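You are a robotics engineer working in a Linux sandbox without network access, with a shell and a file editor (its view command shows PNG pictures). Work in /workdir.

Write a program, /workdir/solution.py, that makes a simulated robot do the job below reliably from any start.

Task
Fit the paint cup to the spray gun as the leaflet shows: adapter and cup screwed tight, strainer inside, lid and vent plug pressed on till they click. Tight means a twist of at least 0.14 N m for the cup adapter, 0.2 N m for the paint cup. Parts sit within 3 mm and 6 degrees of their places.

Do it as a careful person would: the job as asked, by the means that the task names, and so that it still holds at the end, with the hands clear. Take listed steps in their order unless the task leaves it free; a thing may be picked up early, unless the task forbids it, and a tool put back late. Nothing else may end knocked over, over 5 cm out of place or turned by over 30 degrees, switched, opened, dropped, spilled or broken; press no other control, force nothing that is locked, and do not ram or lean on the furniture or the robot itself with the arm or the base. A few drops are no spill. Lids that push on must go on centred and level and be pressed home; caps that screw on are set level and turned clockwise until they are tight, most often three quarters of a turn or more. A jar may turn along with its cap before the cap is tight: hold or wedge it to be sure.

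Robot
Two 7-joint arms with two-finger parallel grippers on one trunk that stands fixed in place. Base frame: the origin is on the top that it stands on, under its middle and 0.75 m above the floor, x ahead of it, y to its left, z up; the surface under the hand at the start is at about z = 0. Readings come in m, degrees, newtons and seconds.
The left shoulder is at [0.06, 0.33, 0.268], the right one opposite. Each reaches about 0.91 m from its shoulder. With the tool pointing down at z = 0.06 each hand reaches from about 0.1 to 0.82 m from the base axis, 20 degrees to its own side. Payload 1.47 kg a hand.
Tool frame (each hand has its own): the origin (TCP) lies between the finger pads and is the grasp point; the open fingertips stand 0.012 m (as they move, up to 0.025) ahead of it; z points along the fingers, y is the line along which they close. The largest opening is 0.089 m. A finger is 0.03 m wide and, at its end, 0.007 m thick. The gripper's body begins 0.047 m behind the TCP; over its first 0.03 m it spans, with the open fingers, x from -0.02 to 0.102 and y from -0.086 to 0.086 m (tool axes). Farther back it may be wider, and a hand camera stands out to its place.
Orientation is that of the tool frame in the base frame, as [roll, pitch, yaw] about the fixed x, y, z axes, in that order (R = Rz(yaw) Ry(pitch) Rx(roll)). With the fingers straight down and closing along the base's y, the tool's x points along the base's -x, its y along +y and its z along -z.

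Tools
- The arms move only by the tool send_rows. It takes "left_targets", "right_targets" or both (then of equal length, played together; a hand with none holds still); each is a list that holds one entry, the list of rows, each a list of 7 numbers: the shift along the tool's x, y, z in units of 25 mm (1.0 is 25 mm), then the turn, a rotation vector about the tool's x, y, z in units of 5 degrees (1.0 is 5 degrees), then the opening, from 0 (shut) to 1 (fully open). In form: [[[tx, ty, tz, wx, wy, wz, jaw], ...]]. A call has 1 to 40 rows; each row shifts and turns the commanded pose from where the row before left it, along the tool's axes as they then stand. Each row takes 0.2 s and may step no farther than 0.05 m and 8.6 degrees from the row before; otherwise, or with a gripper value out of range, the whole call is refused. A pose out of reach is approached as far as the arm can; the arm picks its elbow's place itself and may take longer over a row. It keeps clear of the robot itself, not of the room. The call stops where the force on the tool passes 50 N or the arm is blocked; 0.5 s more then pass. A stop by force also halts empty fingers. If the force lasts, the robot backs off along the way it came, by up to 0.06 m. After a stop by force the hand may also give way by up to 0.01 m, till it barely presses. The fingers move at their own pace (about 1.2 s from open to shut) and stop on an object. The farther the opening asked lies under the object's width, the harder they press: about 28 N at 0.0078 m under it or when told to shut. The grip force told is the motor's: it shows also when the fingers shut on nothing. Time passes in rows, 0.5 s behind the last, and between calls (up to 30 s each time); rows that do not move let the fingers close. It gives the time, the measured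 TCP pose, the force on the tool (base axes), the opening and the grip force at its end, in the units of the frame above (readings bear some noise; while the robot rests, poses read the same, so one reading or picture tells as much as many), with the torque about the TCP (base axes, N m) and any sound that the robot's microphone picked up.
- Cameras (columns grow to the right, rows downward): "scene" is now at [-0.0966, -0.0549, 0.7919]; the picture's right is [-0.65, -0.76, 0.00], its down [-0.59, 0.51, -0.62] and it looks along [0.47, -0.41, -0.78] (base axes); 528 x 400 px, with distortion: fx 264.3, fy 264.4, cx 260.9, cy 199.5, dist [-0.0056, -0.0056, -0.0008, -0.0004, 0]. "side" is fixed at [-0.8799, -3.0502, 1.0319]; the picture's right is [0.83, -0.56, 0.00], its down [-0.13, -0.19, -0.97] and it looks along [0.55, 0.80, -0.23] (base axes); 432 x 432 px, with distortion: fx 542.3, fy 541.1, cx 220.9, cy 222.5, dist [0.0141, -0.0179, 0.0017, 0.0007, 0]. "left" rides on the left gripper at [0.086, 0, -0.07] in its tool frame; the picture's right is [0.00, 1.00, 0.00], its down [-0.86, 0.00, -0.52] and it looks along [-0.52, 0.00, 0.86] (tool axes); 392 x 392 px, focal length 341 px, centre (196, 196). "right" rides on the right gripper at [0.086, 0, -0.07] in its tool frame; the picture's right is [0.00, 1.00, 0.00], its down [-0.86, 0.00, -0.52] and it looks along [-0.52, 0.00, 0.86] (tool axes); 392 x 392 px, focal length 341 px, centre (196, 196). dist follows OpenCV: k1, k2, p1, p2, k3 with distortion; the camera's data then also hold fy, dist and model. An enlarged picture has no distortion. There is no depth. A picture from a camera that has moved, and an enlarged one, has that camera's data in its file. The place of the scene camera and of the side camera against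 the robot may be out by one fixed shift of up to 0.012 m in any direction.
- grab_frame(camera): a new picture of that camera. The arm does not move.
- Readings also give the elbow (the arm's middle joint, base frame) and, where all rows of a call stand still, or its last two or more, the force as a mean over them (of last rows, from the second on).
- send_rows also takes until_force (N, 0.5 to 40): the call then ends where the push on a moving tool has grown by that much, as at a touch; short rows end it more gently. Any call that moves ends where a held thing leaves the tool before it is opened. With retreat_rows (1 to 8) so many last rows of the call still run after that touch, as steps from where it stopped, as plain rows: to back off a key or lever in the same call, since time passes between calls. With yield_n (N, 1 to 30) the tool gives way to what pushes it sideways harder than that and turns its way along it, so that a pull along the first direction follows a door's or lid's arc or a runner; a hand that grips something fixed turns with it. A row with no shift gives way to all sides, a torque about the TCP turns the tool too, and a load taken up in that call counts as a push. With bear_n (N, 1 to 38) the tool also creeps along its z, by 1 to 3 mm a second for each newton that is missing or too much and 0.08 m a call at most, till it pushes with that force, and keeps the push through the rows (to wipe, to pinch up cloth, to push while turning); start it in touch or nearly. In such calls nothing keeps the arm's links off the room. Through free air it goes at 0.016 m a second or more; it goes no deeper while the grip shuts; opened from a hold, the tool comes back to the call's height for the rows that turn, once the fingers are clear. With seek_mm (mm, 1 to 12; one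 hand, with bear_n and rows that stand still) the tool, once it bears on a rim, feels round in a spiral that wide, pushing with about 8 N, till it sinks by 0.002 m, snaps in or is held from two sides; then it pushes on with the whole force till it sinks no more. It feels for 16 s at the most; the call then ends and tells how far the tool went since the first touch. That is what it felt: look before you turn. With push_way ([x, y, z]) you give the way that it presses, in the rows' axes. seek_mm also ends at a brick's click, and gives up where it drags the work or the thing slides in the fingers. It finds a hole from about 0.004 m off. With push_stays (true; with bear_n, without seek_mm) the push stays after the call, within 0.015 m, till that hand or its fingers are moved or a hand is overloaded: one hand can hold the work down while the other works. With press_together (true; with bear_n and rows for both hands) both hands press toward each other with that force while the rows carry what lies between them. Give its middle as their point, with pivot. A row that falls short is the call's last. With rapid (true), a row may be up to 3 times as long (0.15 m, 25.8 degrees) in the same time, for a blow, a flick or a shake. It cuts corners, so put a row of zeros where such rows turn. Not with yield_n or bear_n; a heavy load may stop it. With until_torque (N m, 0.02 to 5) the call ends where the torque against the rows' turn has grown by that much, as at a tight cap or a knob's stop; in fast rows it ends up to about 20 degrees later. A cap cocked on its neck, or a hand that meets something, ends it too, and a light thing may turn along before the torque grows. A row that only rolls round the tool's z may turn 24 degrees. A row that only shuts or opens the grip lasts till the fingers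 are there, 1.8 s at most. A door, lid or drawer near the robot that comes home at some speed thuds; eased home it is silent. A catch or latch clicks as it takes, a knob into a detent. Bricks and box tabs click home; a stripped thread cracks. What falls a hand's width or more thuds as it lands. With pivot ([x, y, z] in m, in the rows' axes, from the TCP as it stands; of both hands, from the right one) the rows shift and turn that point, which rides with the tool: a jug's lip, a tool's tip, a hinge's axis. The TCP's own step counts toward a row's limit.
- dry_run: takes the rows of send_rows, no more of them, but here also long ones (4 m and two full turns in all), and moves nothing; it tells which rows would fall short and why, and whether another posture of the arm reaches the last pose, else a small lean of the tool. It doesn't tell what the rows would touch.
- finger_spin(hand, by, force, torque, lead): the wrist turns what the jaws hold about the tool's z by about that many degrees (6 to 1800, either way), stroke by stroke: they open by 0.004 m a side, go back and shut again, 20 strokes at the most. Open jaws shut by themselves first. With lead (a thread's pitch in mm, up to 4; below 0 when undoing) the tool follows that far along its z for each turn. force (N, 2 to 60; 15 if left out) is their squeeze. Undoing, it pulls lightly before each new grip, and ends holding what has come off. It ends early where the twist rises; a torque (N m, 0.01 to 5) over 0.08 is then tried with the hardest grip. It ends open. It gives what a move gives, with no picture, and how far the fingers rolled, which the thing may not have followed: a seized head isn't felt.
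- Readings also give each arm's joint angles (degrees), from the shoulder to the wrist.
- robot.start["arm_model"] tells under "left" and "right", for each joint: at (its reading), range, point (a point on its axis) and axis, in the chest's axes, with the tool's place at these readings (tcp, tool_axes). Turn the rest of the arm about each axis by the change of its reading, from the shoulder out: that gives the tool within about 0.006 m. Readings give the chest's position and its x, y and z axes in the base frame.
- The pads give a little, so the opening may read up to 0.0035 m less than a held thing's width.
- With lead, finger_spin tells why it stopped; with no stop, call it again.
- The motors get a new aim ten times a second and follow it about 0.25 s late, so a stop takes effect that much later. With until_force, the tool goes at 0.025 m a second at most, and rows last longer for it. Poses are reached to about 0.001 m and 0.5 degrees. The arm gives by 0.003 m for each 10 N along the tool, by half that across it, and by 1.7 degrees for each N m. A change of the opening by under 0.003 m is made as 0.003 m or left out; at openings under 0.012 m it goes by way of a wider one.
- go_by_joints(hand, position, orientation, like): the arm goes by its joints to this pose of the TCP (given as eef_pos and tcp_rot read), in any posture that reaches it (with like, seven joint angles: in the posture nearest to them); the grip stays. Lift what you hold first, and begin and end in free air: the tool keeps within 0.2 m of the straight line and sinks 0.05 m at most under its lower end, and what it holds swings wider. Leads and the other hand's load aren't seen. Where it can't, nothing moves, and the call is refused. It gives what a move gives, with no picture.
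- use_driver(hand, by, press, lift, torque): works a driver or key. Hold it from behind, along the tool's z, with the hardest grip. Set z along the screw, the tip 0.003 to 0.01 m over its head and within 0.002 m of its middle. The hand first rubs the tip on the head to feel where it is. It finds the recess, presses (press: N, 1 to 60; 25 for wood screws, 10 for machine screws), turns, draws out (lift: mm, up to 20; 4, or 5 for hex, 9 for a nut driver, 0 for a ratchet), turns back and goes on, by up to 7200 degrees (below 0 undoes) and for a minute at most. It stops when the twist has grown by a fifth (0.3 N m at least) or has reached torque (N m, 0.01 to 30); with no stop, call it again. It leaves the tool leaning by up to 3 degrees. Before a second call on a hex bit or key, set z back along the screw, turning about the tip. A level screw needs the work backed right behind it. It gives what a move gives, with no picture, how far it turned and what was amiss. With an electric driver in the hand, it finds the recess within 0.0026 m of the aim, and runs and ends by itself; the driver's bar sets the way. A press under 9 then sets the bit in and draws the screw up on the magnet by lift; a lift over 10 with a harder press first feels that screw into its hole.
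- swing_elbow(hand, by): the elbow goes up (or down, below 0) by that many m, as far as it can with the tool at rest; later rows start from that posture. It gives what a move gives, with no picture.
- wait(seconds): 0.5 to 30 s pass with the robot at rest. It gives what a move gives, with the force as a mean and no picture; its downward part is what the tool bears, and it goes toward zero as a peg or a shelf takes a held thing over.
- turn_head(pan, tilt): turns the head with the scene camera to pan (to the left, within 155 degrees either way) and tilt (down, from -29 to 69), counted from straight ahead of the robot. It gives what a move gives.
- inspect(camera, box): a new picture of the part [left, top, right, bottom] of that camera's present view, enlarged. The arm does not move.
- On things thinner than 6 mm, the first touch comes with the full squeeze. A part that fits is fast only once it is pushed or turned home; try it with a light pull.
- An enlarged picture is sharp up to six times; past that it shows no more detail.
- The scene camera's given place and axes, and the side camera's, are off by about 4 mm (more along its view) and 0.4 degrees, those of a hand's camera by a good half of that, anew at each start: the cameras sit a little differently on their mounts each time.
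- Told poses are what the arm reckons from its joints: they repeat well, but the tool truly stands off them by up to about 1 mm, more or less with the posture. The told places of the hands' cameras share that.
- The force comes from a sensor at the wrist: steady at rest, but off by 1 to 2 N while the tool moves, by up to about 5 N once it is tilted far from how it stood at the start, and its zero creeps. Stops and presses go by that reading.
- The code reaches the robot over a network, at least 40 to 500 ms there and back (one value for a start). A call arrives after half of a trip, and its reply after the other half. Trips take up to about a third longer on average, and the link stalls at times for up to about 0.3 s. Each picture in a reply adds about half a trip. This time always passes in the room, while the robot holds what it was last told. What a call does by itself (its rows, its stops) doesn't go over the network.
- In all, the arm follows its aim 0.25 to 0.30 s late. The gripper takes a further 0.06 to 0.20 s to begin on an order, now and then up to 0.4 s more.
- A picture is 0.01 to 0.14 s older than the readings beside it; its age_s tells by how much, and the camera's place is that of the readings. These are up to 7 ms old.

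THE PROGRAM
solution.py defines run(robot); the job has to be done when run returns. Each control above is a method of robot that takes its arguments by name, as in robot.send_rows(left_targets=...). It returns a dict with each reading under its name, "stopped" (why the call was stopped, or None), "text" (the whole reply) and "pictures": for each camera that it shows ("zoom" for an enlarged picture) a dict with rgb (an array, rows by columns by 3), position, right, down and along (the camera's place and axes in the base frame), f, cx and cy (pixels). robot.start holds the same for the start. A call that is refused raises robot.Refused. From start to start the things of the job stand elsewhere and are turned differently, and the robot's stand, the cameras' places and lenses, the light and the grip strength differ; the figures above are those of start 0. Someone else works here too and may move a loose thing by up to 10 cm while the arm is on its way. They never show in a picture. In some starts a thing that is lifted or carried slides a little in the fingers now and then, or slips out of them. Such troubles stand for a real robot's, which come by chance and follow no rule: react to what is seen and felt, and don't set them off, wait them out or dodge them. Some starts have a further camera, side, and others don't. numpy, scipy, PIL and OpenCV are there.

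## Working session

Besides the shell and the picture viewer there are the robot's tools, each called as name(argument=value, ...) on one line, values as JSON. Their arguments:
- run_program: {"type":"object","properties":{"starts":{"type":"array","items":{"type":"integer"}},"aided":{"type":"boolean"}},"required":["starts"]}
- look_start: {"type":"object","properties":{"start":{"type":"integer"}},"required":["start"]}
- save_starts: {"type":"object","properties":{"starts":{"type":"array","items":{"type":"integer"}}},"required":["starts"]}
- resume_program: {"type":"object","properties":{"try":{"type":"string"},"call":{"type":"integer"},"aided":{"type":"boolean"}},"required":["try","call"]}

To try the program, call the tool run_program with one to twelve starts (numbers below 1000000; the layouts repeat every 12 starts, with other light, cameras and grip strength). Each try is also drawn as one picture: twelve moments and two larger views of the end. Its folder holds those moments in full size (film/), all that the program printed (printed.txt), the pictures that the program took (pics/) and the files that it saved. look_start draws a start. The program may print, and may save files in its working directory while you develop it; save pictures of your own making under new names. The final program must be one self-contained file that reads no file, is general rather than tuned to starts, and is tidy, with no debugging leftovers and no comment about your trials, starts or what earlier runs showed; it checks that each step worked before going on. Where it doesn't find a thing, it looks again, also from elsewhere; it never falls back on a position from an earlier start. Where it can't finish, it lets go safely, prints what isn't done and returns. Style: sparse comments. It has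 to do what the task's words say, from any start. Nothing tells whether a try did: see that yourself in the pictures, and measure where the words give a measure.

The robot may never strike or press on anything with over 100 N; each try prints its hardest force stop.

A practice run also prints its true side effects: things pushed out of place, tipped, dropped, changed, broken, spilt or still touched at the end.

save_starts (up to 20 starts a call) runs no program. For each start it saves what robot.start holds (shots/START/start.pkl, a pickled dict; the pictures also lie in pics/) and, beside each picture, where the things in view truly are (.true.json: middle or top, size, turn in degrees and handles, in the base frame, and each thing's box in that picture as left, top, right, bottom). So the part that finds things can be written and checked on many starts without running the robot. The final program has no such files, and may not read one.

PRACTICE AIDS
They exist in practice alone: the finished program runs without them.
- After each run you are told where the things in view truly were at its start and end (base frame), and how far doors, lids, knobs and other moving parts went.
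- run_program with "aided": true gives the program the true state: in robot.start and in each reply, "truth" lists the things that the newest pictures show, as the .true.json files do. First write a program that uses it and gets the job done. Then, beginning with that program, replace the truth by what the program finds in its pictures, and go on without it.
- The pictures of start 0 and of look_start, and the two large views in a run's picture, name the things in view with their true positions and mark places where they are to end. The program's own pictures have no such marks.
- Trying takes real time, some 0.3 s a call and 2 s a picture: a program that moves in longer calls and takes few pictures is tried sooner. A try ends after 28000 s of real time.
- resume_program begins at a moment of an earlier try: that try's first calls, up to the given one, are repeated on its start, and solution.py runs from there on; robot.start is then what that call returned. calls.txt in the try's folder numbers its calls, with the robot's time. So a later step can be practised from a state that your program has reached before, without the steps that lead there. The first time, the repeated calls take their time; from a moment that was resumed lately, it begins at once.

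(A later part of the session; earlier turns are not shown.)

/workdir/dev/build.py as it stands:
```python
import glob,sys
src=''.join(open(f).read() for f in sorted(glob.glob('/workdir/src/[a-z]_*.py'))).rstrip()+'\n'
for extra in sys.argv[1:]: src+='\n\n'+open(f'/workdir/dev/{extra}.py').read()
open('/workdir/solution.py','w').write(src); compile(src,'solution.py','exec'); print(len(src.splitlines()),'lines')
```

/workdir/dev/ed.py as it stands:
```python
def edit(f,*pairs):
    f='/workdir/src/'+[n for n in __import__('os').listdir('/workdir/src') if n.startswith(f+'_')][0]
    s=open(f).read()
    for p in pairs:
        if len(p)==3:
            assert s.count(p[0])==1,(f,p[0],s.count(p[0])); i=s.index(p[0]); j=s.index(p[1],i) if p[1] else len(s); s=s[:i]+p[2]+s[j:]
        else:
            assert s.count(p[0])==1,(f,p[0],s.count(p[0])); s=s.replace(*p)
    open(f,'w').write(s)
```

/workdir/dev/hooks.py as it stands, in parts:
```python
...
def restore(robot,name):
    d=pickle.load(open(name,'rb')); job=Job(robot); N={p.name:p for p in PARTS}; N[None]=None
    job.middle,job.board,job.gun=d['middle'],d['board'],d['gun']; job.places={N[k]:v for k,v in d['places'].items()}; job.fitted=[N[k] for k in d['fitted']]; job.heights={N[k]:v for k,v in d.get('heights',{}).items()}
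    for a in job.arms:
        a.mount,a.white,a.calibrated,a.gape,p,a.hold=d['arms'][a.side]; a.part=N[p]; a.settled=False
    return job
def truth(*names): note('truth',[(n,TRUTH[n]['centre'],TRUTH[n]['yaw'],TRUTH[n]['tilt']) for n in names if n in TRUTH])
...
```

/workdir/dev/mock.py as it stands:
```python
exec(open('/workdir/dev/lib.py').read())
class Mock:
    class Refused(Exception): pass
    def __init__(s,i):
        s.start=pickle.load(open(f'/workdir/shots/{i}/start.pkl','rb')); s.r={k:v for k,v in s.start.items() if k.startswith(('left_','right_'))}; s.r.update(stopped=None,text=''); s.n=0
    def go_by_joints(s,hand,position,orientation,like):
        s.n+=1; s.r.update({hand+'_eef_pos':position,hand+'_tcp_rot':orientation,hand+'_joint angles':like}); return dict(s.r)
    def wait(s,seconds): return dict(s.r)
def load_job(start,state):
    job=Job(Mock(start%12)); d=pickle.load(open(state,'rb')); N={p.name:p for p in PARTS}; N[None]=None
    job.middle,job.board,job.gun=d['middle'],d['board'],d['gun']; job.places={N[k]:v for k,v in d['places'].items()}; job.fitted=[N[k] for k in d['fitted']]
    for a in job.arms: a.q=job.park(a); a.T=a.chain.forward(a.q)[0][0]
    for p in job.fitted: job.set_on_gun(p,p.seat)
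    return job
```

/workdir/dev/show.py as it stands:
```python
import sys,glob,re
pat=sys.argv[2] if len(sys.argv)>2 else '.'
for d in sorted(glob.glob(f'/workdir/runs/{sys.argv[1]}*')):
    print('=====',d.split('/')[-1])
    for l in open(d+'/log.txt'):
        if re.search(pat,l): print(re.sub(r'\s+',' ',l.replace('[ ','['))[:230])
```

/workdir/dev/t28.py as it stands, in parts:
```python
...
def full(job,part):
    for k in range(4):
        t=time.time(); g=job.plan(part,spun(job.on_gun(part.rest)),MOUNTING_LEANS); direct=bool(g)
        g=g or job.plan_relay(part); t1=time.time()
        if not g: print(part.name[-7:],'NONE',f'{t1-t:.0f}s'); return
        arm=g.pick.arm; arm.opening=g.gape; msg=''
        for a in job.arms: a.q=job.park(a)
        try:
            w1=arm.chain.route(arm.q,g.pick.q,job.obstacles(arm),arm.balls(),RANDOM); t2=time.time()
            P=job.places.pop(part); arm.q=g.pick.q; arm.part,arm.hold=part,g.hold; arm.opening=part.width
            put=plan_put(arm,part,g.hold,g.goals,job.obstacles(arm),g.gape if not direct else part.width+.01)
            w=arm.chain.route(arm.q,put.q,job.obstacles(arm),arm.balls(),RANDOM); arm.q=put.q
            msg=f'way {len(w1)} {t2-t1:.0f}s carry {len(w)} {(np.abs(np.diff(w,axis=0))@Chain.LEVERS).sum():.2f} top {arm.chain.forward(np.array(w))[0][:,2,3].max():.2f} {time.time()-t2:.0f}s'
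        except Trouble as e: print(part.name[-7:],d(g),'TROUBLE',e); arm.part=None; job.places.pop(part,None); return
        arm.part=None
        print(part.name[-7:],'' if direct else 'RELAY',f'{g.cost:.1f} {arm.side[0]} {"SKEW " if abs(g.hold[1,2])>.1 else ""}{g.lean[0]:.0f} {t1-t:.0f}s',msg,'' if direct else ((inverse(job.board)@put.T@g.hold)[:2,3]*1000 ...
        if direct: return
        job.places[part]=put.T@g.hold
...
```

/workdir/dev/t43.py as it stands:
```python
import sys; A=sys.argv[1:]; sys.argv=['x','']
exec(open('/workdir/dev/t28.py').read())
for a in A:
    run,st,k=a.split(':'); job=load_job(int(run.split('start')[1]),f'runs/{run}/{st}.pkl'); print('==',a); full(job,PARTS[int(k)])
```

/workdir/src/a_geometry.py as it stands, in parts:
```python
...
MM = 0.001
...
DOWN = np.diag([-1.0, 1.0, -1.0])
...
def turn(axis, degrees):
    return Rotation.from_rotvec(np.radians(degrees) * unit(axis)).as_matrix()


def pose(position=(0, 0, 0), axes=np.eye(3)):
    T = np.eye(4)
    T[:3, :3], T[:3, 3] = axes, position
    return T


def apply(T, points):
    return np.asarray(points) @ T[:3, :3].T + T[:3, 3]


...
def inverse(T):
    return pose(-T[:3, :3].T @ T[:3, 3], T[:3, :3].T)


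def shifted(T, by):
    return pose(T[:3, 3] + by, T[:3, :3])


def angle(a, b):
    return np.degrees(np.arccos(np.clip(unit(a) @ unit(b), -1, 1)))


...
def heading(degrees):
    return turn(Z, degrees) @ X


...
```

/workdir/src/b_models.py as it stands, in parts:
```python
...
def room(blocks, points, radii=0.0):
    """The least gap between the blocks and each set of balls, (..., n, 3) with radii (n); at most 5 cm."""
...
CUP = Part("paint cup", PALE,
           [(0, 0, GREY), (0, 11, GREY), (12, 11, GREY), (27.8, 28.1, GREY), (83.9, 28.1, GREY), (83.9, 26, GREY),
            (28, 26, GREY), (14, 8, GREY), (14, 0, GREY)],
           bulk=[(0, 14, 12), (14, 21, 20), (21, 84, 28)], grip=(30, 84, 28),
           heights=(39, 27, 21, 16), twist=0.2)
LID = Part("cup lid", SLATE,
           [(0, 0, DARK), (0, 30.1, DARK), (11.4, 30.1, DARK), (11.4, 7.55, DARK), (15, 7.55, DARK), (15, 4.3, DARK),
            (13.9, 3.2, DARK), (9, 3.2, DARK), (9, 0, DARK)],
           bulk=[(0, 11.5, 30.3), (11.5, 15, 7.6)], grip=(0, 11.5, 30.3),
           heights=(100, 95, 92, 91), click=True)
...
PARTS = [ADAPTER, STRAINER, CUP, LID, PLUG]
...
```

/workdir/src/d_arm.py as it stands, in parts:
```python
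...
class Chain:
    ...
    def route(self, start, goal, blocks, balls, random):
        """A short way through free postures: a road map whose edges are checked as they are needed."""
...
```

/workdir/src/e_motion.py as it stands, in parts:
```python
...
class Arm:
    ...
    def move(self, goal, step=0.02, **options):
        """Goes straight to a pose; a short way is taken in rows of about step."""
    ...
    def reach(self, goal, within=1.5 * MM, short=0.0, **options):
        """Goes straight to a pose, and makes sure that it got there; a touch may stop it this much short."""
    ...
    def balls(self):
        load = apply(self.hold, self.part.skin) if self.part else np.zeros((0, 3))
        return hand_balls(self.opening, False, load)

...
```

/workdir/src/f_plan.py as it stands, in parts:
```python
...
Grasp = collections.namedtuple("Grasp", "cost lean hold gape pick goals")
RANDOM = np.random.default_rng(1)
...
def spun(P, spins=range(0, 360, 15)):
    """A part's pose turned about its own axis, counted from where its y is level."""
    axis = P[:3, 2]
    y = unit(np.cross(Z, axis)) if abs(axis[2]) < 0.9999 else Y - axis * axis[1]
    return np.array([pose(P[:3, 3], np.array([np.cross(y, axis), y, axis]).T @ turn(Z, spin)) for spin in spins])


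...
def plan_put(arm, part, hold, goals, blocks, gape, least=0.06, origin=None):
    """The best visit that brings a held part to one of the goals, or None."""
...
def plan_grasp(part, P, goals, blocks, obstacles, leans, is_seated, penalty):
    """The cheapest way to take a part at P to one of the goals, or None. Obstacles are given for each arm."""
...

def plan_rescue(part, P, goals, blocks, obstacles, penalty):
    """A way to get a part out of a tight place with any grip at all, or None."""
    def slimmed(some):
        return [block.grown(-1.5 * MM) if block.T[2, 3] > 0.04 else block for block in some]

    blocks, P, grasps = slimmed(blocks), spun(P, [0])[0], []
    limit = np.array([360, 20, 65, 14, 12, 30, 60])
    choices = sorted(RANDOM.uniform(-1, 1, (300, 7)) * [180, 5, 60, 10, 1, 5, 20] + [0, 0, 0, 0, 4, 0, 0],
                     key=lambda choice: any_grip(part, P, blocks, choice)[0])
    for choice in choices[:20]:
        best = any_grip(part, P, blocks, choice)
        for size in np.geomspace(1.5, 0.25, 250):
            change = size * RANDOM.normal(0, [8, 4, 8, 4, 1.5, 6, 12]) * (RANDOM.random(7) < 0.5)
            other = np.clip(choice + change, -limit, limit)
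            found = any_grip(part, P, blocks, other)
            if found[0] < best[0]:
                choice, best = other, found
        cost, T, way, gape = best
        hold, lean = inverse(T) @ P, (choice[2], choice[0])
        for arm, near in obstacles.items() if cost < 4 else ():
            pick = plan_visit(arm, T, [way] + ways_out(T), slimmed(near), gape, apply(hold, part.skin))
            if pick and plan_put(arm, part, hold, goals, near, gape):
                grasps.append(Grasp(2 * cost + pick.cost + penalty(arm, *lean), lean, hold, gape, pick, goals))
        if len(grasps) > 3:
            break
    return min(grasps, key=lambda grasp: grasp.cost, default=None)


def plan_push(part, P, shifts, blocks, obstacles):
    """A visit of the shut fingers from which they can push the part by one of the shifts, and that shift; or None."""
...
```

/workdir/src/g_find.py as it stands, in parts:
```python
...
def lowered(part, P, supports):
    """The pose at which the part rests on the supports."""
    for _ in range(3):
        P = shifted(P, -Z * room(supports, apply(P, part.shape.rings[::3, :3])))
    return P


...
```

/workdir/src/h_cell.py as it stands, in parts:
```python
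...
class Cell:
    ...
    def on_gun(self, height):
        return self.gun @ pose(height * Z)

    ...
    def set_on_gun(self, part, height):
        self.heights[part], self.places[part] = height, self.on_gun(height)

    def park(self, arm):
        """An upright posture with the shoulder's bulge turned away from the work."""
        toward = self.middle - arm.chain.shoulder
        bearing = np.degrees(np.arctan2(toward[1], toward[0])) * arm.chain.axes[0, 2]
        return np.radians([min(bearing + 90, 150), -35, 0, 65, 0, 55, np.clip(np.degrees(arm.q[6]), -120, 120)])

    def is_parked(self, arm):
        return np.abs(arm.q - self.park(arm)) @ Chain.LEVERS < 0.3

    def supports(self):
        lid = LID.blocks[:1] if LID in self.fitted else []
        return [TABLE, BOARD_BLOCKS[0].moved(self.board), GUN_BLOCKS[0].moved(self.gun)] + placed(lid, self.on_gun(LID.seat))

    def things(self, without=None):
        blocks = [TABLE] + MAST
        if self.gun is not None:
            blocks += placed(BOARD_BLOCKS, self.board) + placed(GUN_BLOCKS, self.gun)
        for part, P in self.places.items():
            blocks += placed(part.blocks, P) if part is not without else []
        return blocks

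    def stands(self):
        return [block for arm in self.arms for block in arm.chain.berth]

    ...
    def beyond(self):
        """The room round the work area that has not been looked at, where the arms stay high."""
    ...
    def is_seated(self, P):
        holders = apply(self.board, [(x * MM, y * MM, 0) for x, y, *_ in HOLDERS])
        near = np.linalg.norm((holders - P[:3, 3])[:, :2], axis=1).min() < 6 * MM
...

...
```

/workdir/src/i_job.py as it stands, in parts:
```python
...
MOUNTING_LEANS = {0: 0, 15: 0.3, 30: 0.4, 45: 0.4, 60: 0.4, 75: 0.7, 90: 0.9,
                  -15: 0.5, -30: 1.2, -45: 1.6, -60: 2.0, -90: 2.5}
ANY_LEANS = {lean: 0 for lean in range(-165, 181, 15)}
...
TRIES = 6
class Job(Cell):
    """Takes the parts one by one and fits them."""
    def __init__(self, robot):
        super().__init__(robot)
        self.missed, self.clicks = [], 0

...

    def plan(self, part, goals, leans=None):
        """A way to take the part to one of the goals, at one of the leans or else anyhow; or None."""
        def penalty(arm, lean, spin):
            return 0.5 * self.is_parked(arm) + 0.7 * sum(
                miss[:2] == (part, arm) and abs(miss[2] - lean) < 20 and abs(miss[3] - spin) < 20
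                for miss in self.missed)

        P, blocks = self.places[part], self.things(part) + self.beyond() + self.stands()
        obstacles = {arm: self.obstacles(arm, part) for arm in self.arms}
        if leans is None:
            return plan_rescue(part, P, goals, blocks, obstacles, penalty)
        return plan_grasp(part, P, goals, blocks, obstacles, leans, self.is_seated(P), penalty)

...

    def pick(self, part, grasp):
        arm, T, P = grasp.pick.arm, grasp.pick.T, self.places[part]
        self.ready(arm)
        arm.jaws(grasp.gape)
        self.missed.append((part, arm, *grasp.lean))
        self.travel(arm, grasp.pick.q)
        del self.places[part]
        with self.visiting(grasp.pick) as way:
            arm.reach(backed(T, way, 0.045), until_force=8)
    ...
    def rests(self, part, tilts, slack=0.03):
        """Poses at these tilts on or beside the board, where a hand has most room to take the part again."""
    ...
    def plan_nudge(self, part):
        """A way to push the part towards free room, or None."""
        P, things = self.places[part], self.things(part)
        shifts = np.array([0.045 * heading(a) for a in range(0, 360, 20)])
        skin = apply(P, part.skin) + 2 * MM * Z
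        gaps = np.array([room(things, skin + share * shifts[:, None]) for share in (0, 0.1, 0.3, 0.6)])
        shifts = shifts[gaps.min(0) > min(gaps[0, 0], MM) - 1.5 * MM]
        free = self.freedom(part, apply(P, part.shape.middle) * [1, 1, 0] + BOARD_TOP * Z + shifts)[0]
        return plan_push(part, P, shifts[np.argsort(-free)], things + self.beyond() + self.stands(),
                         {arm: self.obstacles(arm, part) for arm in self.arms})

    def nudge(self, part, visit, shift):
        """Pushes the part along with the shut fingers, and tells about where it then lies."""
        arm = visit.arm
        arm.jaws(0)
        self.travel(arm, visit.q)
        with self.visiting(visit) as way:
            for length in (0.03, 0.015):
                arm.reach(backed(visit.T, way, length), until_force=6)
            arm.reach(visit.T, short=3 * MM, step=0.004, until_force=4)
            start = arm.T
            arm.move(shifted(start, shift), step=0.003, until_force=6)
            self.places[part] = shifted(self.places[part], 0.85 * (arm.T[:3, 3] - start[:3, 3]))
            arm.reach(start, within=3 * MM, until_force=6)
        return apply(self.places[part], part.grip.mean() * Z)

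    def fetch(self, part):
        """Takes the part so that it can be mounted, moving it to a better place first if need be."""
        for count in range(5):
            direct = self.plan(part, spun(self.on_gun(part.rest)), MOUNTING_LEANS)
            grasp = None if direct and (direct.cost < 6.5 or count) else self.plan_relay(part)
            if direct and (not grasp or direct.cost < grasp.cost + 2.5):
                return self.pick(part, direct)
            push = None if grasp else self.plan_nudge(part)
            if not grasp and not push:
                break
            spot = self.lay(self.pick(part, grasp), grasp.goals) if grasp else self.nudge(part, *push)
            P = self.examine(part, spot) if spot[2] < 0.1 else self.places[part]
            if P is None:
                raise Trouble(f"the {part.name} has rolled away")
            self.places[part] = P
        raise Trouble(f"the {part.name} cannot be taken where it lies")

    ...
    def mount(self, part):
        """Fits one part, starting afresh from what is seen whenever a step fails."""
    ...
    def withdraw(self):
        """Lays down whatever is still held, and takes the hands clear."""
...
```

```bash
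cd /workdir && export OMP_NUM_THREADS=1 && python - <<'E'
exec(open('dev/ed.py').read())
edit('i',('self.missed, self.clicks = [], 0','self.missed, self.jammed, self.clicks = [], [], 0'),
('''        shifts = shifts[gaps.min(0) > min(gaps[0, 0], MM) - 1.5 * MM]
''','''        fresh = [all(other is not part or angle(shift, old) > 15 for other, old in self.jammed) for shift in shifts]
        shifts = shifts[fresh & (gaps.min(0) > min(gaps[0, 0], MM) - 1.5 * MM)]
'''),
('''            arm.move(shifted(start, shift), step=0.003, until_force=6)
            self.places[part] = shifted(self.places[part], 0.85 * (arm.T[:3, 3] - start[:3, 3]))
''','''            if arm.move(shifted(start, shift), step=0.003, until_force=6)["stopped"]:
                self.jammed.append((part, shift))
            self.places[part] = shifted(self.places[part], 0.75 * (arm.T[:3, 3] - start[:3, 3]))
'''))
E
cat > dev/x9.py <<'E'
def run(robot):
    t=robot.start['time']; job=restore(robot,'/workdir/runs/022_start23/s460.pkl' if t>850 else '/workdir/runs/022_start22/s367.pkl')
    job.plan_relay=lambda part:Job.plan(job,part,job.rests(part,[0 if part is LID else 90]),ANY_LEANS)
    _n=job.nudge
    def n(part,*a):
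        r=_n(part,*a); truth(part.name,'spray gun'); return r
    job.nudge=n
    part=[p for p in PARTS if p not in job.fitted][0]
    global TRIES; TRIES=2
    job.insert=lambda arm:1/0
    job.mount(part)
E
python dev/build.py x9 hooks
```

```text
2103 lines
```

resume_program(try="022_start23", call=460, aided=true)

```text
start 23: the program ran to its end; ended at 1036 s after 72 calls; force stops 0; side effects: none; picture: runs/028_start23/film.png
truly, at the start (base frame, m): spray gun middle [0.291, -0.228, 0.098], turned -147.0 degrees; paint strainer middle [0.198, -0.131, 0.025], turned -47.0 degrees; cup adapter middle [0.163, -0.175, 0.021], turned 113.0 degrees; paint cup middle [0.367, -0.497, 0.028], turned -69.0 degrees; cup lid middle [0.212, -0.411, 0.016], turned -96.0 degrees; vent plug middle [0.177, -0.351, 0.016], turned -164.0 degrees; webcam middle [0.351, 0.108, 0.044], turned 90.0 degrees; desk calendar middle [0.565, 0.095, 0.064], turned 94.0 degrees; spray gun leaflet middle [0.648, -0.25, 0.133], turned -90.0 degrees; spray gun board middle [0.225, -0.275, 0.015], turned -85.0 degrees; portable hard drive middle [0.29, 0.24, 0.011], turned 98.0 degrees; computer monitor power button middle [0.491, 0.303, 0.084], slid to -0.0 (shut 0.0, open 0.004)
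truly, at the end (base frame, m): spray gun middle [0.291, -0.228, 0.098], turned -147.0 degrees; cup adapter middle [0.304, -0.22, 0.185], turned 56.0 degrees; paint cup middle [0.304, -0.22, 0.234], turned 105.0 degrees; cup lid middle [0.304, -0.22, 0.275], turned 84.0 degrees; vent plug middle [0.225, -0.275, 0.017], turned -6.0 degrees; spray gun board middle [0.225, -0.275, 0.015], turned -85.0 degrees; webcam middle [0.351, 0.108, 0.044], turned 90.0 degrees; purple tape roll middle [0.511, -0.432, 0.023], turned 90.0 degrees
truly, parts that move: computer monitor power button slides from 0 (shut) to 4 (open) mm: -0 at the start, -0 to -0 on the way, -0 at the end
Looking again: the vent plug cannot be taken where it lies.
CRASH **k)
           ~^^^^^^^^
  File "solution.py", line 1771, in fetch
    raise Trouble(f"the {part.name} cannot be taken where it lies")
<run_path>.Trouble: the vent plug cannot be taken where it lies
```

```bash
cd /workdir && python dev/show.py 028 'push|TROUBLE|stopped|colour|truth' | cut -c1-220 | head -30; grep -E '^---|right_eef|right_ft|right_torque|stopped' runs/028_start23/full.txt | grep -B12 -A4 'stopped in' | cut -c1-170 | head -24
```

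```text
===== 028_start23
[0 3s] push ('right', '[200.79 -264.82 41.42] z[0. 0.5 -0.87]', array([1., -0., 0.]), 'shift', array([22.5 , -38.97, 0. ])) 2.3s 
[18 31s] send_rows stopped: stopped in row 7 (right hand): the force on the tool changed by as much as was asked; the commanded pose now l 
[21 35s] truth [('vent plug', [0.225, -0.275, 0.017], -6.0, 100), ('spray gun', [0.291, -0.228, 0.098], -147.0, 0)] 
[43 65s] colour 0.92868835 spot [229.08 -285.19 16.12] centre [224.8 -275.14 17.25] tilt 101.0 2.0s 
[43 67s] push None 2.3s 
[43 67s] fetch TROUBLE the vent plug cannot be taken where it lies 
[72 113s] colour 0.9301162 spot [220.66 -276.55 13.5 ] centre [224.75 -274.92 18.06] tilt 101.2 1.9s 
[72 116s] push None 2.2s 
[72 116s] fetch TROUBLE the vent plug cannot be taken where it lies 
[72 116s] mount TROUBLE the vent plug cannot be taken where it lies 
--- 16 send_rows {'right_targets': (1, array([ 0.46,  2.99, 14.35,  0.2 ,  0.32,  0.16]), 0.0), 'until_force': 6}
right_eef_pos: [0.201, -0.2725, 0.0541]
right_ft_force: [-0.6, -0.1, 0.2]
right_torque: [0.03, -0.06, -0.03]
--- 17 send_rows {'right_targets': (4, array([-0.23, -0.29, 14.82, -0.1 , -0.14, -0.04]), 0.0), 'until_force': 4}
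right_eef_pos: [0.2004, -0.2638, 0.0413]
right_ft_force: [-0.7, -0.1, -0.3]
right_torque: [0.07, -0.08, -0.03]
--- 18 send_rows {'right_targets': (15, array([ 22.57,  33.7 , -19.49,   0.  ,   0.  ,   0.  ]), 0.0), 'until_force': 6}
right_eef_pos: [0.2082, -0.2767, 0.0422]
right_ft_force: [-0.7, -0.1, 0.2]
right_torque: [0.01, -0.04, -0.02]
stopped in row 7 (right hand): the force on the tool changed by as much as was asked; the commanded pose now lies on the row's line, as far along as the tool got
--- 19 send_rows {'right_targets': (1, array([ -7.85, -10.69,   7.22,   0.  ,  -0.05,  -0.09]), 0.0), 'until_force': 6}
right_eef_pos: [0.1996, -0.2632, 0.0407]
right_ft_force: [-0.5, 0.0, 0.1]
right_torque: [0.02, -0.05, -0.02]
```

```bash
cd /workdir && export OMP_NUM_THREADS=1 && python - <<'E'
exec(open('dev/ed.py').read())
edit('i',
('''        fresh = [all(other is not part or angle(shift, old) > 15 for other, old in self.jammed) for shift in shifts]
        shifts = shifts[fresh & (gaps.min(0) > min(gaps[0, 0], MM) - 1.5 * MM)]
''','''        shifts = shifts[gaps.min(0) > min(gaps[0, 0], MM) - 1.5 * MM]
'''),
('''        return plan_push(part, P, shifts[np.argsort(-free)], things''','''        free -= [sum(other is part and angle(shift, old) < 30 for other, old in self.jammed) for shift in shifts]
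        return plan_push(part, P, shifts[np.argsort(-free)], things'''))
E
python dev/build.py x9 hooks
```

```text
2103 lines
```

resume_program(try="022_start22", call=367, aided=true)

```text
start 22: the program ran to its end; ended at 1137 s after 236 calls; force stops 0; side effects: gun lid is still touched; picture: runs/029_start22/film.png
truly, at the start (base frame, m): spray gun middle [0.18, -0.06, 0.098], turned -90.0 degrees; paint strainer middle [0.082, 0.106, 0.006], turned -12.0 degrees; cup adapter middle [0.037, -0.139, 0.017], turned -164.0 degrees; paint cup middle [0.225, -0.307, 0.028], turned -96.0 degrees; cup lid middle [0.087, -0.23, 0.014], turned 149.0 degrees; spray gun leaflet middle [0.548, -0.05, 0.133], turned -90.0 degrees; purple tape roll middle [0.411, -0.232, 0.023], turned 90.0 degrees; desk calendar middle [0.465, 0.295, 0.064], turned 94.0 degrees
truly, at the end (base frame, m): spray gun middle [0.179, -0.06, 0.098], turned -91.0 degrees; paint cup middle [0.18, -0.045, 0.234], turned 145.0 degrees; cup lid middle [0.164, -0.25, 0.079], turned 175.0 degrees; spray gun board middle [0.15, -0.07, 0.015], turned -90.0 degrees; purple tape roll middle [0.411, -0.232, 0.023], turned 90.0 degrees; spray gun leaflet middle [0.548, -0.05, 0.133], turned -90.0 degrees
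Looking again: the cup lid cannot be taken where it lies.
CRASH e 1941, in mount
    self.insert(arm)
    ~~~~~~~~~~~^^^^^
  File "solution.py", line 1983, in <lambda>
    job.insert=lambda arm:1/0
                          ~^~
ZeroDivisionError: division by zero
```

```bash
cd /workdir && python dev/show.py 029 'push|TROUBLE|stopped|truth|grasp [0-9]|colour' | cut -c1-200 | head -40
```

```text
===== 029_start22
[0 2s] push ('right', '[ 48.75 -207.65 43.68] z[-0.09 -0.49 -0.87]', array([0.15, 0.85, -0.5 ]), 'shift', array([42.29, -15.39, 0. ])) 0.4s 
[9 17s] send_rows stopped: stopped in row 5 (right hand): the force on the tool changed by as much as was asked; the commanded pose now l 
[12 20s] truth [('cup lid', [0.089, -0.233, 0.014], 146.0, 13), ('spray gun', [0.179, -0.06, 0.098], -91.0, 0)] 
[22 33s] colour 0.97255564 spot [ 92.83 -230.63 12.5 ] centre [ 89.59 -232.36 13.9 ] tilt 13.0 3.1s 
[22 34s] push ('left', '[ 76.38 -184.99 39.31] z[-0.49 -0.09 -0.87]', array([-0.17, 0.98, -0. ]), 'shift', array([22.5 , -38.97, 0. ])) 1.3s 
[50 78s] send_rows stopped: stopped in row 8 (left hand): the force on the tool changed by as much as was asked; the commanded pose now li 
[53 82s] truth [('cup lid', [0.092, -0.243, 0.013], 142.0, 10), ('spray gun', [0.179, -0.06, 0.098], -91.0, 0)] 
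[94 129s] colour 0.99982977 spot [ 96.34 -242.39 12.31] centre [ 91.86 -243.13 11.97] tilt 10.2 3.1s 
[94 134s] push None 4.8s 
[94 134s] fetch TROUBLE the cup lid cannot be taken where it lies 
[116 162s] colour 0.9909611 spot [ 94.76 -243.17 14. ] centre [ 93.11 -242.7 12.87] tilt 10.3 3.3s 
[116 164s] push ('right', '[ 69.31 -201.84 37.71] z[-0.49 -0.09 -0.87]', array([-0.17, 0.98, -0. ]), 'shift', array([34.47, -28.93, 0. ])) 1.6s 
[135 192s] send_rows stopped: stopped in row 9 (right hand): the force on the tool changed by as much as was asked; the commanded pose now l 
[138 196s] truth [('cup lid', [0.105, -0.249, 0.012], 141.0, 9), ('spray gun', [0.179, -0.06, 0.098], -91.0, 0)] 
[163 233s] colour 1.0 spot [105.64 -251.68 11.65] centre [105.55 -248.65 11.04] tilt 9.2 3.2s 
[163 237s] push ('left', '[ 73.61 -218.92 37.02] z[-0.49 -0.09 -0.87]', array([-0.17, 0.98, -0. ]), 'shift', array([42.29, -15.39, 0. ])) 4.3s 
[189 294s] truth [('cup lid', [0.148, -0.253, 0.012], 175.0, 8), ('spray gun', [0.179, -0.06, 0.098], -91.0, 0)] 
[219 346s] colour 0.99922067 spot [137.87 -259.39 9.95] centre [149.26 -252.25 12.13] tilt 8.3 3.2s 
[219 348s] grasp 6.07 right (np.int64(-30), np.int64(300)) hold [14.07 0. 23.19] gape 75 pick 1.18 [148.53 -255.35 31.15] z[-0.44 -0.09 -0.89] [18. -37. 9. 170. 11. 73. -10.] 1.6s 
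```

```bash
cd /workdir && grep -E '^---|(left|right)_(eef|ft|torque)|stopped' runs/029_start22/full.txt | grep -B14 'stopped in' | awk '/^--- /{s=($0~/left_targets/)?"left":"right"; print; next} $0~("^"s){print}' | cut -c1-150 | head -40; ls runs/029_start22/film runs/029_start22/pics | head -30
```

```text
--- 8 send_rows {'right_targets': (4, array([ 3.96,  0.01, 14.71,  0.1 , -0.1 , -0.  ]), 0.0), 'until_force': 4}
right_eef_pos: [0.0483, -0.2072, 0.0432]
right_ft_force: [0.0, 0.0, 0.5]
right_torque: [0.06, -0.01, -0.02]
--- 9 send_rows {'right_targets': (16, array([-6.64, 44.37,  3.43,  0.  ,  0.  ,  0.  ]), 0.0), 'until_force': 6}
right_eef_pos: [0.0565, -0.2094, 0.0435]
right_ft_force: [-0.1, -0.1, 0.4]
right_torque: [0.06, -0.02, -0.02]
--- 49 send_rows {'left_targets': (4, array([ 4.59,  0.27, 13.7 ,  0.  , -0.26,  0.15]), 0.0), 'until_force': 4}
left_eef_pos: [0.0759, -0.1855, 0.0388]
left_ft_force: [0.0, 0.3, -0.2]
left_torque: [-0.08, 0.04, 0.04]
--- 50 send_rows {'left_targets': (15, array([-42.29,  13.52,  -7.37,   0.  ,   0.  ,   0.  ]), 0.0), 'until_force': 6}
left_eef_pos: [0.0849, -0.1994, 0.0387]
left_ft_force: [-0.1, 0.7, 0.0]
left_torque: [-0.13, 0.03, 0.05]
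--- 134 send_rows {'right_targets': (4, array([ 0.96, -0.37, 14.55, -0.3 , -0.26,  0.15]), 0.0), 'until_force': 4}
right_eef_pos: [0.0694, -0.2013, 0.0381]
right_ft_force: [0.3, 0.1, 0.0]
right_torque: [-0.01, 0.03, -0.02]
--- 135 send_rows {'right_targets': (15, array([-34.52,  25.09, -14.28,   0.  ,   0.  ,   0.  ]), 0.0), 'until_force': 6}
right_eef_pos: [0.0861, -0.2137, 0.0389]
right_ft_force: [-0.1, 2.2, 0.1]
right_torque: [0.09, 0.05, -0.06]
runs/029_start22/film:
00_711s.png
01_754s.png
02_794s.png
03_794s.png
04_838s.png
05_883s.png
06_930s.png
07_980s.png
08_1033s.png
09_1033s.png
10_1089s.png
11_1137s.png

runs/029_start22/pics:
416_zoom.json
416_zoom.png
433_zoom.json
433_zoom.png
438_zoom.json
438_zoom.png
500_zoom.json
500_zoom.png
513_zoom.json
513_zoom.png
518_right.json
518_right.png
522_right.json
522_right.png
527_right.json
```

```bash
cd /workdir && export OMP_NUM_THREADS=1 && python - <<'E'
exec(open('dev/ed.py').read())
edit('i',('if arm.move(shifted(start, shift), step=0.003, until_force=6)["stopped"]:','if arm.move(shifted(start, shift), step=0.002, until_force=15)["stopped"]:'))
E
python dev/build.py x9 hooks
```

```text
2103 lines
```

resume_program(try="022_start22", call=367, aided=true)

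```text
start 22: the program ran to its end; ended at 1074 s after 188 calls; force stops 0; side effects: gun lid is still touched; picture: runs/030_start22/film.png
truly, at the start (base frame, m): spray gun middle [0.18, -0.06, 0.098], turned -90.0 degrees; paint strainer middle [0.082, 0.106, 0.006], turned -12.0 degrees; cup adapter middle [0.037, -0.139, 0.017], turned -164.0 degrees; paint cup middle [0.225, -0.307, 0.028], turned -96.0 degrees; cup lid middle [0.087, -0.23, 0.014], turned 149.0 degrees; spray gun leaflet middle [0.548, -0.05, 0.133], turned -90.0 degrees; purple tape roll middle [0.411, -0.232, 0.023], turned 90.0 degrees; desk calendar middle [0.465, 0.295, 0.064], turned 94.0 degrees
truly, at the end (base frame, m): spray gun middle [0.18, -0.059, 0.098], turned -91.0 degrees; paint strainer middle [0.18, -0.045, 0.199], turned -24.0 degrees; cup adapter middle [0.18, -0.044, 0.185], turned 45.0 degrees; paint cup middle [0.18, -0.044, 0.234], turned 145.0 degrees; cup lid middle [0.18, -0.235, 0.061], turned 177.0 degrees; vent plug middle [0.101, -0.032, 0.016], turned -132.0 degrees; spray gun board middle [0.15, -0.07, 0.015], turned -90.0 degrees; purple tape roll middle [0.411, -0.232, 0.023], turned 90.0 degrees; spray gun leaflet middle [0.548, -0.05, 0.133], turned -90.0 degrees
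Looking again: the left hand stopped 37 mm short (stopped in row 1 (left hand): the force on the tool changed by as much as was asked; the commanded pose now lies on the row's line, as far along as the tool got).
CRASH e 1941, in mount
    self.insert(arm)
    ~~~~~~~~~~~^^^^^
  File "solution.py", line 1983, in <lambda>
    job.insert=lambda arm:1/0
                          ~^~
ZeroDivisionError: division by zero
```

resume_program(try="022_start23", call=460, aided=true)

```text
start 23: the program ran to its end; ended at 1066 s after 87 calls; force stops 0; side effects: none; picture: runs/031_start23/film.png
truly, at the start (base frame, m): spray gun middle [0.291, -0.228, 0.098], turned -147.0 degrees; paint strainer middle [0.198, -0.131, 0.025], turned -47.0 degrees; cup adapter middle [0.163, -0.175, 0.021], turned 113.0 degrees; paint cup middle [0.367, -0.497, 0.028], turned -69.0 degrees; cup lid middle [0.212, -0.411, 0.016], turned -96.0 degrees; vent plug middle [0.177, -0.351, 0.016], turned -164.0 degrees; webcam middle [0.351, 0.108, 0.044], turned 90.0 degrees; desk calendar middle [0.565, 0.095, 0.064], turned 94.0 degrees; spray gun leaflet middle [0.648, -0.25, 0.133], turned -90.0 degrees; spray gun board middle [0.225, -0.275, 0.015], turned -85.0 degrees; portable hard drive middle [0.29, 0.24, 0.011], turned 98.0 degrees; computer monitor power button middle [0.491, 0.303, 0.084], slid to -0.0 (shut 0.0, open 0.004)
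truly, at the end (base frame, m): spray gun middle [0.291, -0.228, 0.098], turned -147.0 degrees; paint cup middle [0.304, -0.22, 0.234], turned 105.0 degrees; cup lid middle [0.304, -0.22, 0.275], turned 84.0 degrees; vent plug middle [0.219, -0.274, 0.016], turned 1.0 degrees; spray gun board middle [0.225, -0.275, 0.015], turned -85.0 degrees; webcam middle [0.351, 0.108, 0.044], turned 90.0 degrees; purple tape roll middle [0.511, -0.432, 0.023], turned 90.0 degrees; portable hard drive middle [0.29, 0.24, 0.011], turned 98.0 degrees
truly, parts that move: computer monitor power button slides from 0 (shut) to 4 (open) mm: -0 at the start, -0 to -0 on the way, -0 at the end
Looking again: the right hand stopped 28 mm short (stopped in row 2 (right hand): the force on the tool changed by as much as was asked; the commanded pose now lies on the row's line, as far along as the tool got).
CRASH **k)
           ~^^^^^^^^
  File "solution.py", line 1771, in fetch
    raise Trouble(f"the {part.name} cannot be taken where it lies")
<run_path>.Trouble: the vent plug cannot be taken where it lies
```

```bash
cd /workdir && for r in 030 031; do python dev/show.py $r 'push|TROUBLE|stopped|truth|grasp [0-9]' | cut -c1-180 | head -20; done
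```

```text
===== 030_start22
[0 2s] push ('right', '[ 48.75 -207.65 43.68] z[-0.09 -0.49 -0.87]', array([0.15, 0.85, -0.5 ]), 'shift', array([42.29, -15.39, 0. ])) 0.5s 
[12 31s] truth [('cup lid', [0.112, -0.251, 0.012], 135.0, 8), ('spray gun', [0.179, -0.06, 0.098], -91.0, 0)] 
[24 54s] push ('left', '[161.72 -237.48 36.69] z[0.17 -0.47 -0.87]', array([0.94, 0.34, 0. ]), 'shift', array([-45., 0., 0.])) 7.1s 
[56 116s] send_rows stopped: stopped in row 1 (left hand): the force on the tool changed by as much as was asked; the commanded pose now li 
[56 116s] reach TROUBLE the left hand stopped 37 mm short (stopped in row 1 (left hand): the force on the tool changed by as much as was asked; the commanded pose now lies on the r
[58 120s] nudge TROUBLE the left hand stopped 37 mm short (stopped in row 1 (left hand): the force on the tool changed by as much as was asked; the commanded pose now lies on the r
[58 120s] fetch TROUBLE the left hand stopped 37 mm short (stopped in row 1 (left hand): the force on the tool changed by as much as was asked; the commanded pose now lies on the r
[70 135s] face TROUBLE no place to look from 
[97 180s] push ('left', '[ 72.83 -217.63 37.12] z[-0.49 -0.09 -0.87]', array([-0.17, 0.98, -0. ]), 'shift', array([42.29, -15.39, 0. ])) 2.5s 
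[123 248s] truth [('cup lid', [0.149, -0.251, 0.012], 176.0, 8), ('spray gun', [0.18, -0.059, 0.098], -91.0, 0)] 
[155 312s] grasp 5.17 left (np.int64(-15), np.int64(310)) hold [7.09 0. 23.76] gape 68 pick 0.69 [149.93 -253.54 28.95] z[-0.2 -0.01 -0.98] [55. 35. 23. 97. -3. 53. 113.] 3.2s 
===== 031_start23
[0 3s] push ('right', '[200.79 -264.82 41.42] z[0. 0.5 -0.87]', array([1., -0., 0.]), 'shift', array([22.5 , -38.97, 0. ])) 2.9s 
[19 34s] send_rows stopped: stopped in row 14 (right hand): the force on the tool changed by as much as was asked; the commanded pose now 
[22 38s] truth [('vent plug', [0.228, -0.28, 0.019], 18.0, 122), ('spray gun', [0.291, -0.228, 0.098], -147.0, 0)] 
[39 64s] push ('right', '[239.41 -308.24 45.83] z[-0.32 0.81 -0.48]', array([-0.44, 0.32, 0.84]), 'shift', array([-22.5 , 38.97, 0. ])) 3.1s 
[52 90s] send_rows stopped: stopped in row 2 (right hand): the force on the tool changed by as much as was asked; the commanded pose now l 
[52 90s] reach TROUBLE the right hand stopped 28 mm short (stopped in row 2 (right hand): the force on the tool changed by as much as was asked; the commanded pose now lies on the 
[54 92s] nudge TROUBLE the right hand stopped 28 mm short (stopped in row 2 (right hand): the force on the tool changed by as much as was asked; the commanded pose now lies on the 
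[54 92s] fetch TROUBLE the right hand stopped 28 mm short (stopped in row 2 (right hand): the force on the tool changed by as much as was asked; the commanded pose now lies on the 
[87 144s] push None 3.5s 
[87 144s] fetch TROUBLE the vent plug cannot be taken where it lies 
[87 144s] mount TROUBLE the vent plug cannot be taken where it lies 
```

```bash
cd /workdir && export OMP_NUM_THREADS=1
python - <<'E'
exec(open('dev/ed.py').read())
edit('f',('def plan_rescue(part, P, goals, blocks, obstacles, penalty):\n    """A way to get a part out of a tight place with any grip at all, or None."""',
 'def plan_rescue(part, P, mounts, rests, blocks, obstacles, penalty):\n    """A way to get a part out of a tight place with any grip at all, to be mounted or laid down; or None."""'),
('''            if pick and plan_put(arm, part, hold, goals, near, gape):
                grasps.append(Grasp(2 * cost + pick.cost + penalty(arm, *lean), lean, hold, gape, pick, goals))
''','''            for goals in (rests, mounts)[:1 + int(abs(hold[1, 2]) < 0.07)] if pick else ():
                if plan_put(arm, part, hold, goals, near, gape):
                    grasps.append(Grasp(2 * cost + pick.cost + penalty(arm, *lean), lean, hold, gape, pick, goals))
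                    break
'''))
edit('i',('    def plan(self, part, goals, leans=None):','    def pick(self','''    def plan(self, part, goals, leans=None, mounts=None):
        """A way to take the part to one of the goals at one of the leans, or else anyhow; or None."""
        def penalty(arm, lean, spin):
            return 0.5 * self.is_parked(arm) + 0.7 * sum(
                miss[:2] == (part, arm) and abs(miss[2] - lean) < 20 and abs(miss[3] - spin) < 20
                for miss in self.missed)

        P, blocks = self.places[part], self.things(part) + self.beyond() + self.stands()
        obstacles = {arm: self.obstacles(arm, part) for arm in self.arms}
        if leans is None:
            return plan_rescue(part, P, mounts, goals, blocks, obstacles, penalty)
        return plan_grasp(part, P, goals, blocks, obstacles, leans, self.is_seated(P), penalty)

    def plan_relay(self, part, mounts):
        """A way to get the part away from where it is hard to take, or None. The lid is turned over via the cup."""
        on_cup = spun(self.on_gun(LID.entry + LID.grip[1]) @ pose(axes=DOWN))
        grasp = part is LID and self.places[part][2, 2] < -0.5 and self.plan(part, on_cup, ANY_LEANS)
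        goals = self.rests(part, [0 if self.places[part][2, 2] > -0.5 else 180] if part is LID else [90])
        return grasp or self.plan(part, goals, ANY_LEANS) or self.plan(part, goals, mounts=mounts)

'''),
('''            direct = self.plan(part, spun(self.on_gun(part.rest)), MOUNTING_LEANS)
            grasp = None if direct and (direct.cost < 6.5 or count) else self.plan_relay(part)
            if direct and (not grasp or direct.cost < grasp.cost + 2.5):
                return self.pick(part, direct)
''','''            mounts = spun(self.on_gun(part.rest))
            direct = self.plan(part, mounts, MOUNTING_LEANS)
            grasp = None if direct and (direct.cost < 6.5 or count) else self.plan_relay(part, mounts)
            if direct and (not grasp or direct.cost < grasp.cost + 2.5):
                grasp = direct
            if grasp and grasp.goals is mounts:
                return self.pick(part, grasp)
'''),
('arm.reach(start, within=3 * MM, until_force=6)','arm.reach(start, within=3 * MM, until_force=15)'))
E
sed -i 's/g=g or job.plan_relay(part); t1/m=spun(job.on_gun(part.rest)); g=g or job.plan_relay(part,m); direct=direct or (g and g.goals is m); t1/' dev/t28.py
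(python dev/t43.py 022_start22:s367:3 022_start22:s367:3 022_start22:s367:4 & python dev/t43.py 020_start10:s457:3 022_start22:s394:3 022_start22:s421:3; wait) 2>&1 | cut -c1-200; python dev/show.py 022 'TROUBLE' | grep -c .; for r in 020 022; do for d in runs/${r}_start*; do echo $d $(ls $d/s[0-9]*.pkl | sed 's/.*\/s//;s/.pkl//' | sort -n | head -1); done; done | tr '\n' ' '
```

```text
== 020_start10:s457:3
cup lid  3.3 l -25 8s way 9 5s carry 4 1.49 top 0.35 0s 
== 022_start22:s367:3
cup lid  3.3 l -26 23s way 7 3s carry 6 2.29 top 0.41 2s 
== 022_start22:s394:3
cup lid  3.4 r -31 13s way 7 3s carry 5 1.55 top 0.35 2s 
== 022_start22:s367:3
cup lid  3.0 l -27 12s way 7 6s carry 6 2.03 top 0.49 2s 
== 022_start22:s421:3
cup lid  2.5 l -25 12s way 6 5s carry 5 1.33 top 0.35 2s 
== 022_start22:s367:4
nt plug RELAY 5.8 r SKEW -6 11s way 4 0s carry 7 2.42 top 0.39 1s [ 92. 138.]
nt plug  3.1 r 90 1s way 7 0s carry 4 2.26 top 0.41 1s 
85
runs/020_start0 80 runs/020_start1 80 runs/020_start10 140 runs/020_start11 70 runs/020_start2 73 runs/020_start3 73 runs/020_start4 80 runs/020_start5 181 runs/020_start7 71 runs/020_start8 82 runs/020_start9 97 runs/022_start12 74 runs/022_start13 81 runs/022_start14 73 runs/022_start15 72 runs/022_start16 77 runs/022_start17 94 runs/022_start18 77 runs/022_start19 75 runs/022_start20 81 runs/022_start21 96 runs/022_start22 98 runs/022_start23 74 
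```

```bash
cd /workdir && export OMP_NUM_THREADS=1 && cat > dev/t50.py <<'E'
import sys; A=sys.argv[1:]; sys.argv=['x']
__name__='x'; exec(open('/workdir/dev/t13.py').read())
def case(seed):
    rng=np.random.default_rng(seed); n=12+seed%12; k=(seed//12)%5; run=f'runs/022_start{n}'
    st=sorted(glob.glob(run+'/s[0-9]*.pkl'),key=lambda s:int(s.split('/s')[-1][:-4]))[0]
    job=load_job(n,st); part=PARTS[k]
    if any(p not in job.places for p in PARTS): return None,None
    for p in PARTS[:k]: job.fitted.append(p); job.set_on_gun(p,p.seat)
    P=job.places[part]; c=apply(P,part.shape.middle)
    for _ in range(200):
        tilt=0 if part is LID or part is CUP and abs(P[2,2])>.9 and 0 else 90
        axes=turn(Z,rng.uniform(0,360))@turn(Y,tilt); m=c*[1,1,0]+rng.uniform(.04,.1)*heading(rng.uniform(0,360))
        Q=lowered(part,pose(m+.07*Z-axes@part.shape.middle,axes),job.supports()[:2])
        if room(job.things(part)[1:]+sum([a.chain.stand for a in job.arms],[]),apply(Q,part.skin)+.5*MM*Z)>0 and room(job.beyond(),apply(Q,part.skin))>0: break
    job.places[part]=Q
    return job,part
def full(job,part):
    out=[]
    for k in range(4):
        m=spun(job.on_gun(part.rest)); g=job.plan(part,m,MOUNTING_LEANS); kind='direct'
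        if not g:
            R[0]=0; g=job.plan_relay(part,m); kind='rescue' if R[0] else 'relay'
        if not g: return out+['NONE', 'push' if job.plan_nudge(part) else 'nopush']
        out.append(f'{kind}:{g.cost:.1f}')
        arm=g.pick.arm; arm.opening=g.gape
        for a in job.arms: a.q=job.park(a)
        try:
            arm.chain.route(arm.q,g.pick.q,job.obstacles(arm),arm.balls(),RANDOM)
            P=job.places.pop(part); arm.q=g.pick.q; arm.part,arm.hold=part,g.hold; arm.opening=part.width
            put=plan_put(arm,part,g.hold,g.goals,job.obstacles(arm),g.gape if g.goals is not m else part.width+.01)
            if not put: return out+['NOPUT']
            arm.chain.route(arm.q,put.q,job.obstacles(arm),arm.balls(),RANDOM); arm.q=put.q
        except Trouble as e: return out+['TROUBLE',str(e)]
        arm.part=None
        if g.goals is m: return out
        job.places[part]=put.T@g.hold
    return out+['LOOP']
R=[0]; _pr=plan_rescue
def plan_rescue(*a): R[0]=1; return _pr(*a)
if A:
  for seed in (range(*map(int,A[0].split(':'))) if ':' in A[0] else map(int,A)):
    job,part=case(seed)
    if job is None: continue
    t=time.time(); c=apply(job.places[part],part.shape.middle)
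    print(seed,seed%12,part.name[-4:],(c[:2]*1000).round(),'gun',(apply(inverse(job.gun),c)[:2]*1000).round(),*full(job,part),f'{time.time()-t:.0f}s',flush=True)
E
nohup python dev/t50.py 0:300 > dev/o1.txt 2>&1 &
cat > dev/x9.py <<'E'
def run(robot):
    t=robot.start['time']; job=restore(robot,'/workdir/runs/022_start23/s460.pkl' if t>850 else '/workdir/runs/022_start22/s367.pkl')
    for part in PARTS:
        if part not in job.fitted: job.mount(part)
    job.withdraw()
E
python dev/build.py x9 hooks
```

```text
2102 lines
```

resume_program(try="022_start22", call=367, aided=true)

```text
start 22: the program ran to its end; ended at 1061 s after 192 calls; force stops 0; side effects: none; picture: runs/032_start22/film.png
truly, at the start (base frame, m): spray gun middle [0.18, -0.06, 0.098], turned -90.0 degrees; paint strainer middle [0.082, 0.106, 0.006], turned -12.0 degrees; cup adapter middle [0.037, -0.139, 0.017], turned -164.0 degrees; paint cup middle [0.225, -0.307, 0.028], turned -96.0 degrees; cup lid middle [0.087, -0.23, 0.014], turned 149.0 degrees; spray gun leaflet middle [0.548, -0.05, 0.133], turned -90.0 degrees; purple tape roll middle [0.411, -0.232, 0.023], turned 90.0 degrees; desk calendar middle [0.465, 0.295, 0.064], turned 94.0 degrees
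truly, at the end (base frame, m): spray gun middle [0.179, -0.061, 0.098], turned -91.0 degrees; paint cup middle [0.18, -0.046, 0.234], turned 145.0 degrees; cup lid middle [0.18, -0.046, 0.275], turned 28.0 degrees; vent plug middle [0.18, -0.046, 0.285], turned 49.0 degrees
```

```bash
cd /workdir && python dev/show.py 032 'push|TROUBLE|stopped|rescue|grasp [0-9]|== done|heard' | cut -c1-180 | head -30; wc -l dev/o1.txt; grep -E 'NONE|TROUBLE|NOPUT|LOOP|Error' dev/o1.txt
```

```text
===== 032_start22
[0 23s] rescue (np.float64(3.71), 'left', (np.float64(-27.180838810033016), np.float64(-97.50729134875387)), np.float64(0.066), '[ 86.22 -227.83 30.22] z[-0.03 -0.46 -0.89]') 21.5s
[30 76s] == done pick cup lid 
[59 126s] == done insert 
[72 150s] send_rows heard snap 
[78 157s] == done fasten cup lid 
[78 190s] rescue (np.float64(5.19), 'left', (np.float64(-4.35095940458644), np.float64(111.0205167379839)), np.float64(0.023), '[102.18 -41.91 37.81] z[0.05 0.1 -0.99]') 32.4s 
[95 228s] == done pick vent plug 
[106 249s] == done lay 
[113 258s] grasp 4.37 left (np.int64(90), np.int64(180)) hold [-24.2 0. 20.48] gape 29 pick 1.18 [268.14 106.14 27.79] z[0. -0. -1.] [ 98. -27. -55. 159. -34. 43. -139.] 1.5s 
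[132 276s] == done pick vent plug 
[168 319s] == done insert 
[180 334s] send_rows heard snap 
[186 339s] == done fasten vent plug 
48 dev/o1.txt
9 9 pter [ 142. -337.] gun [  80. -126.] NONE nopush 45s
17 5 iner [ 135. -289.] gun [ 52. 192.] NONE nopush 37s
```

```bash
cd /workdir
python dev/build.py hooks
```

```text
2095 lines
```

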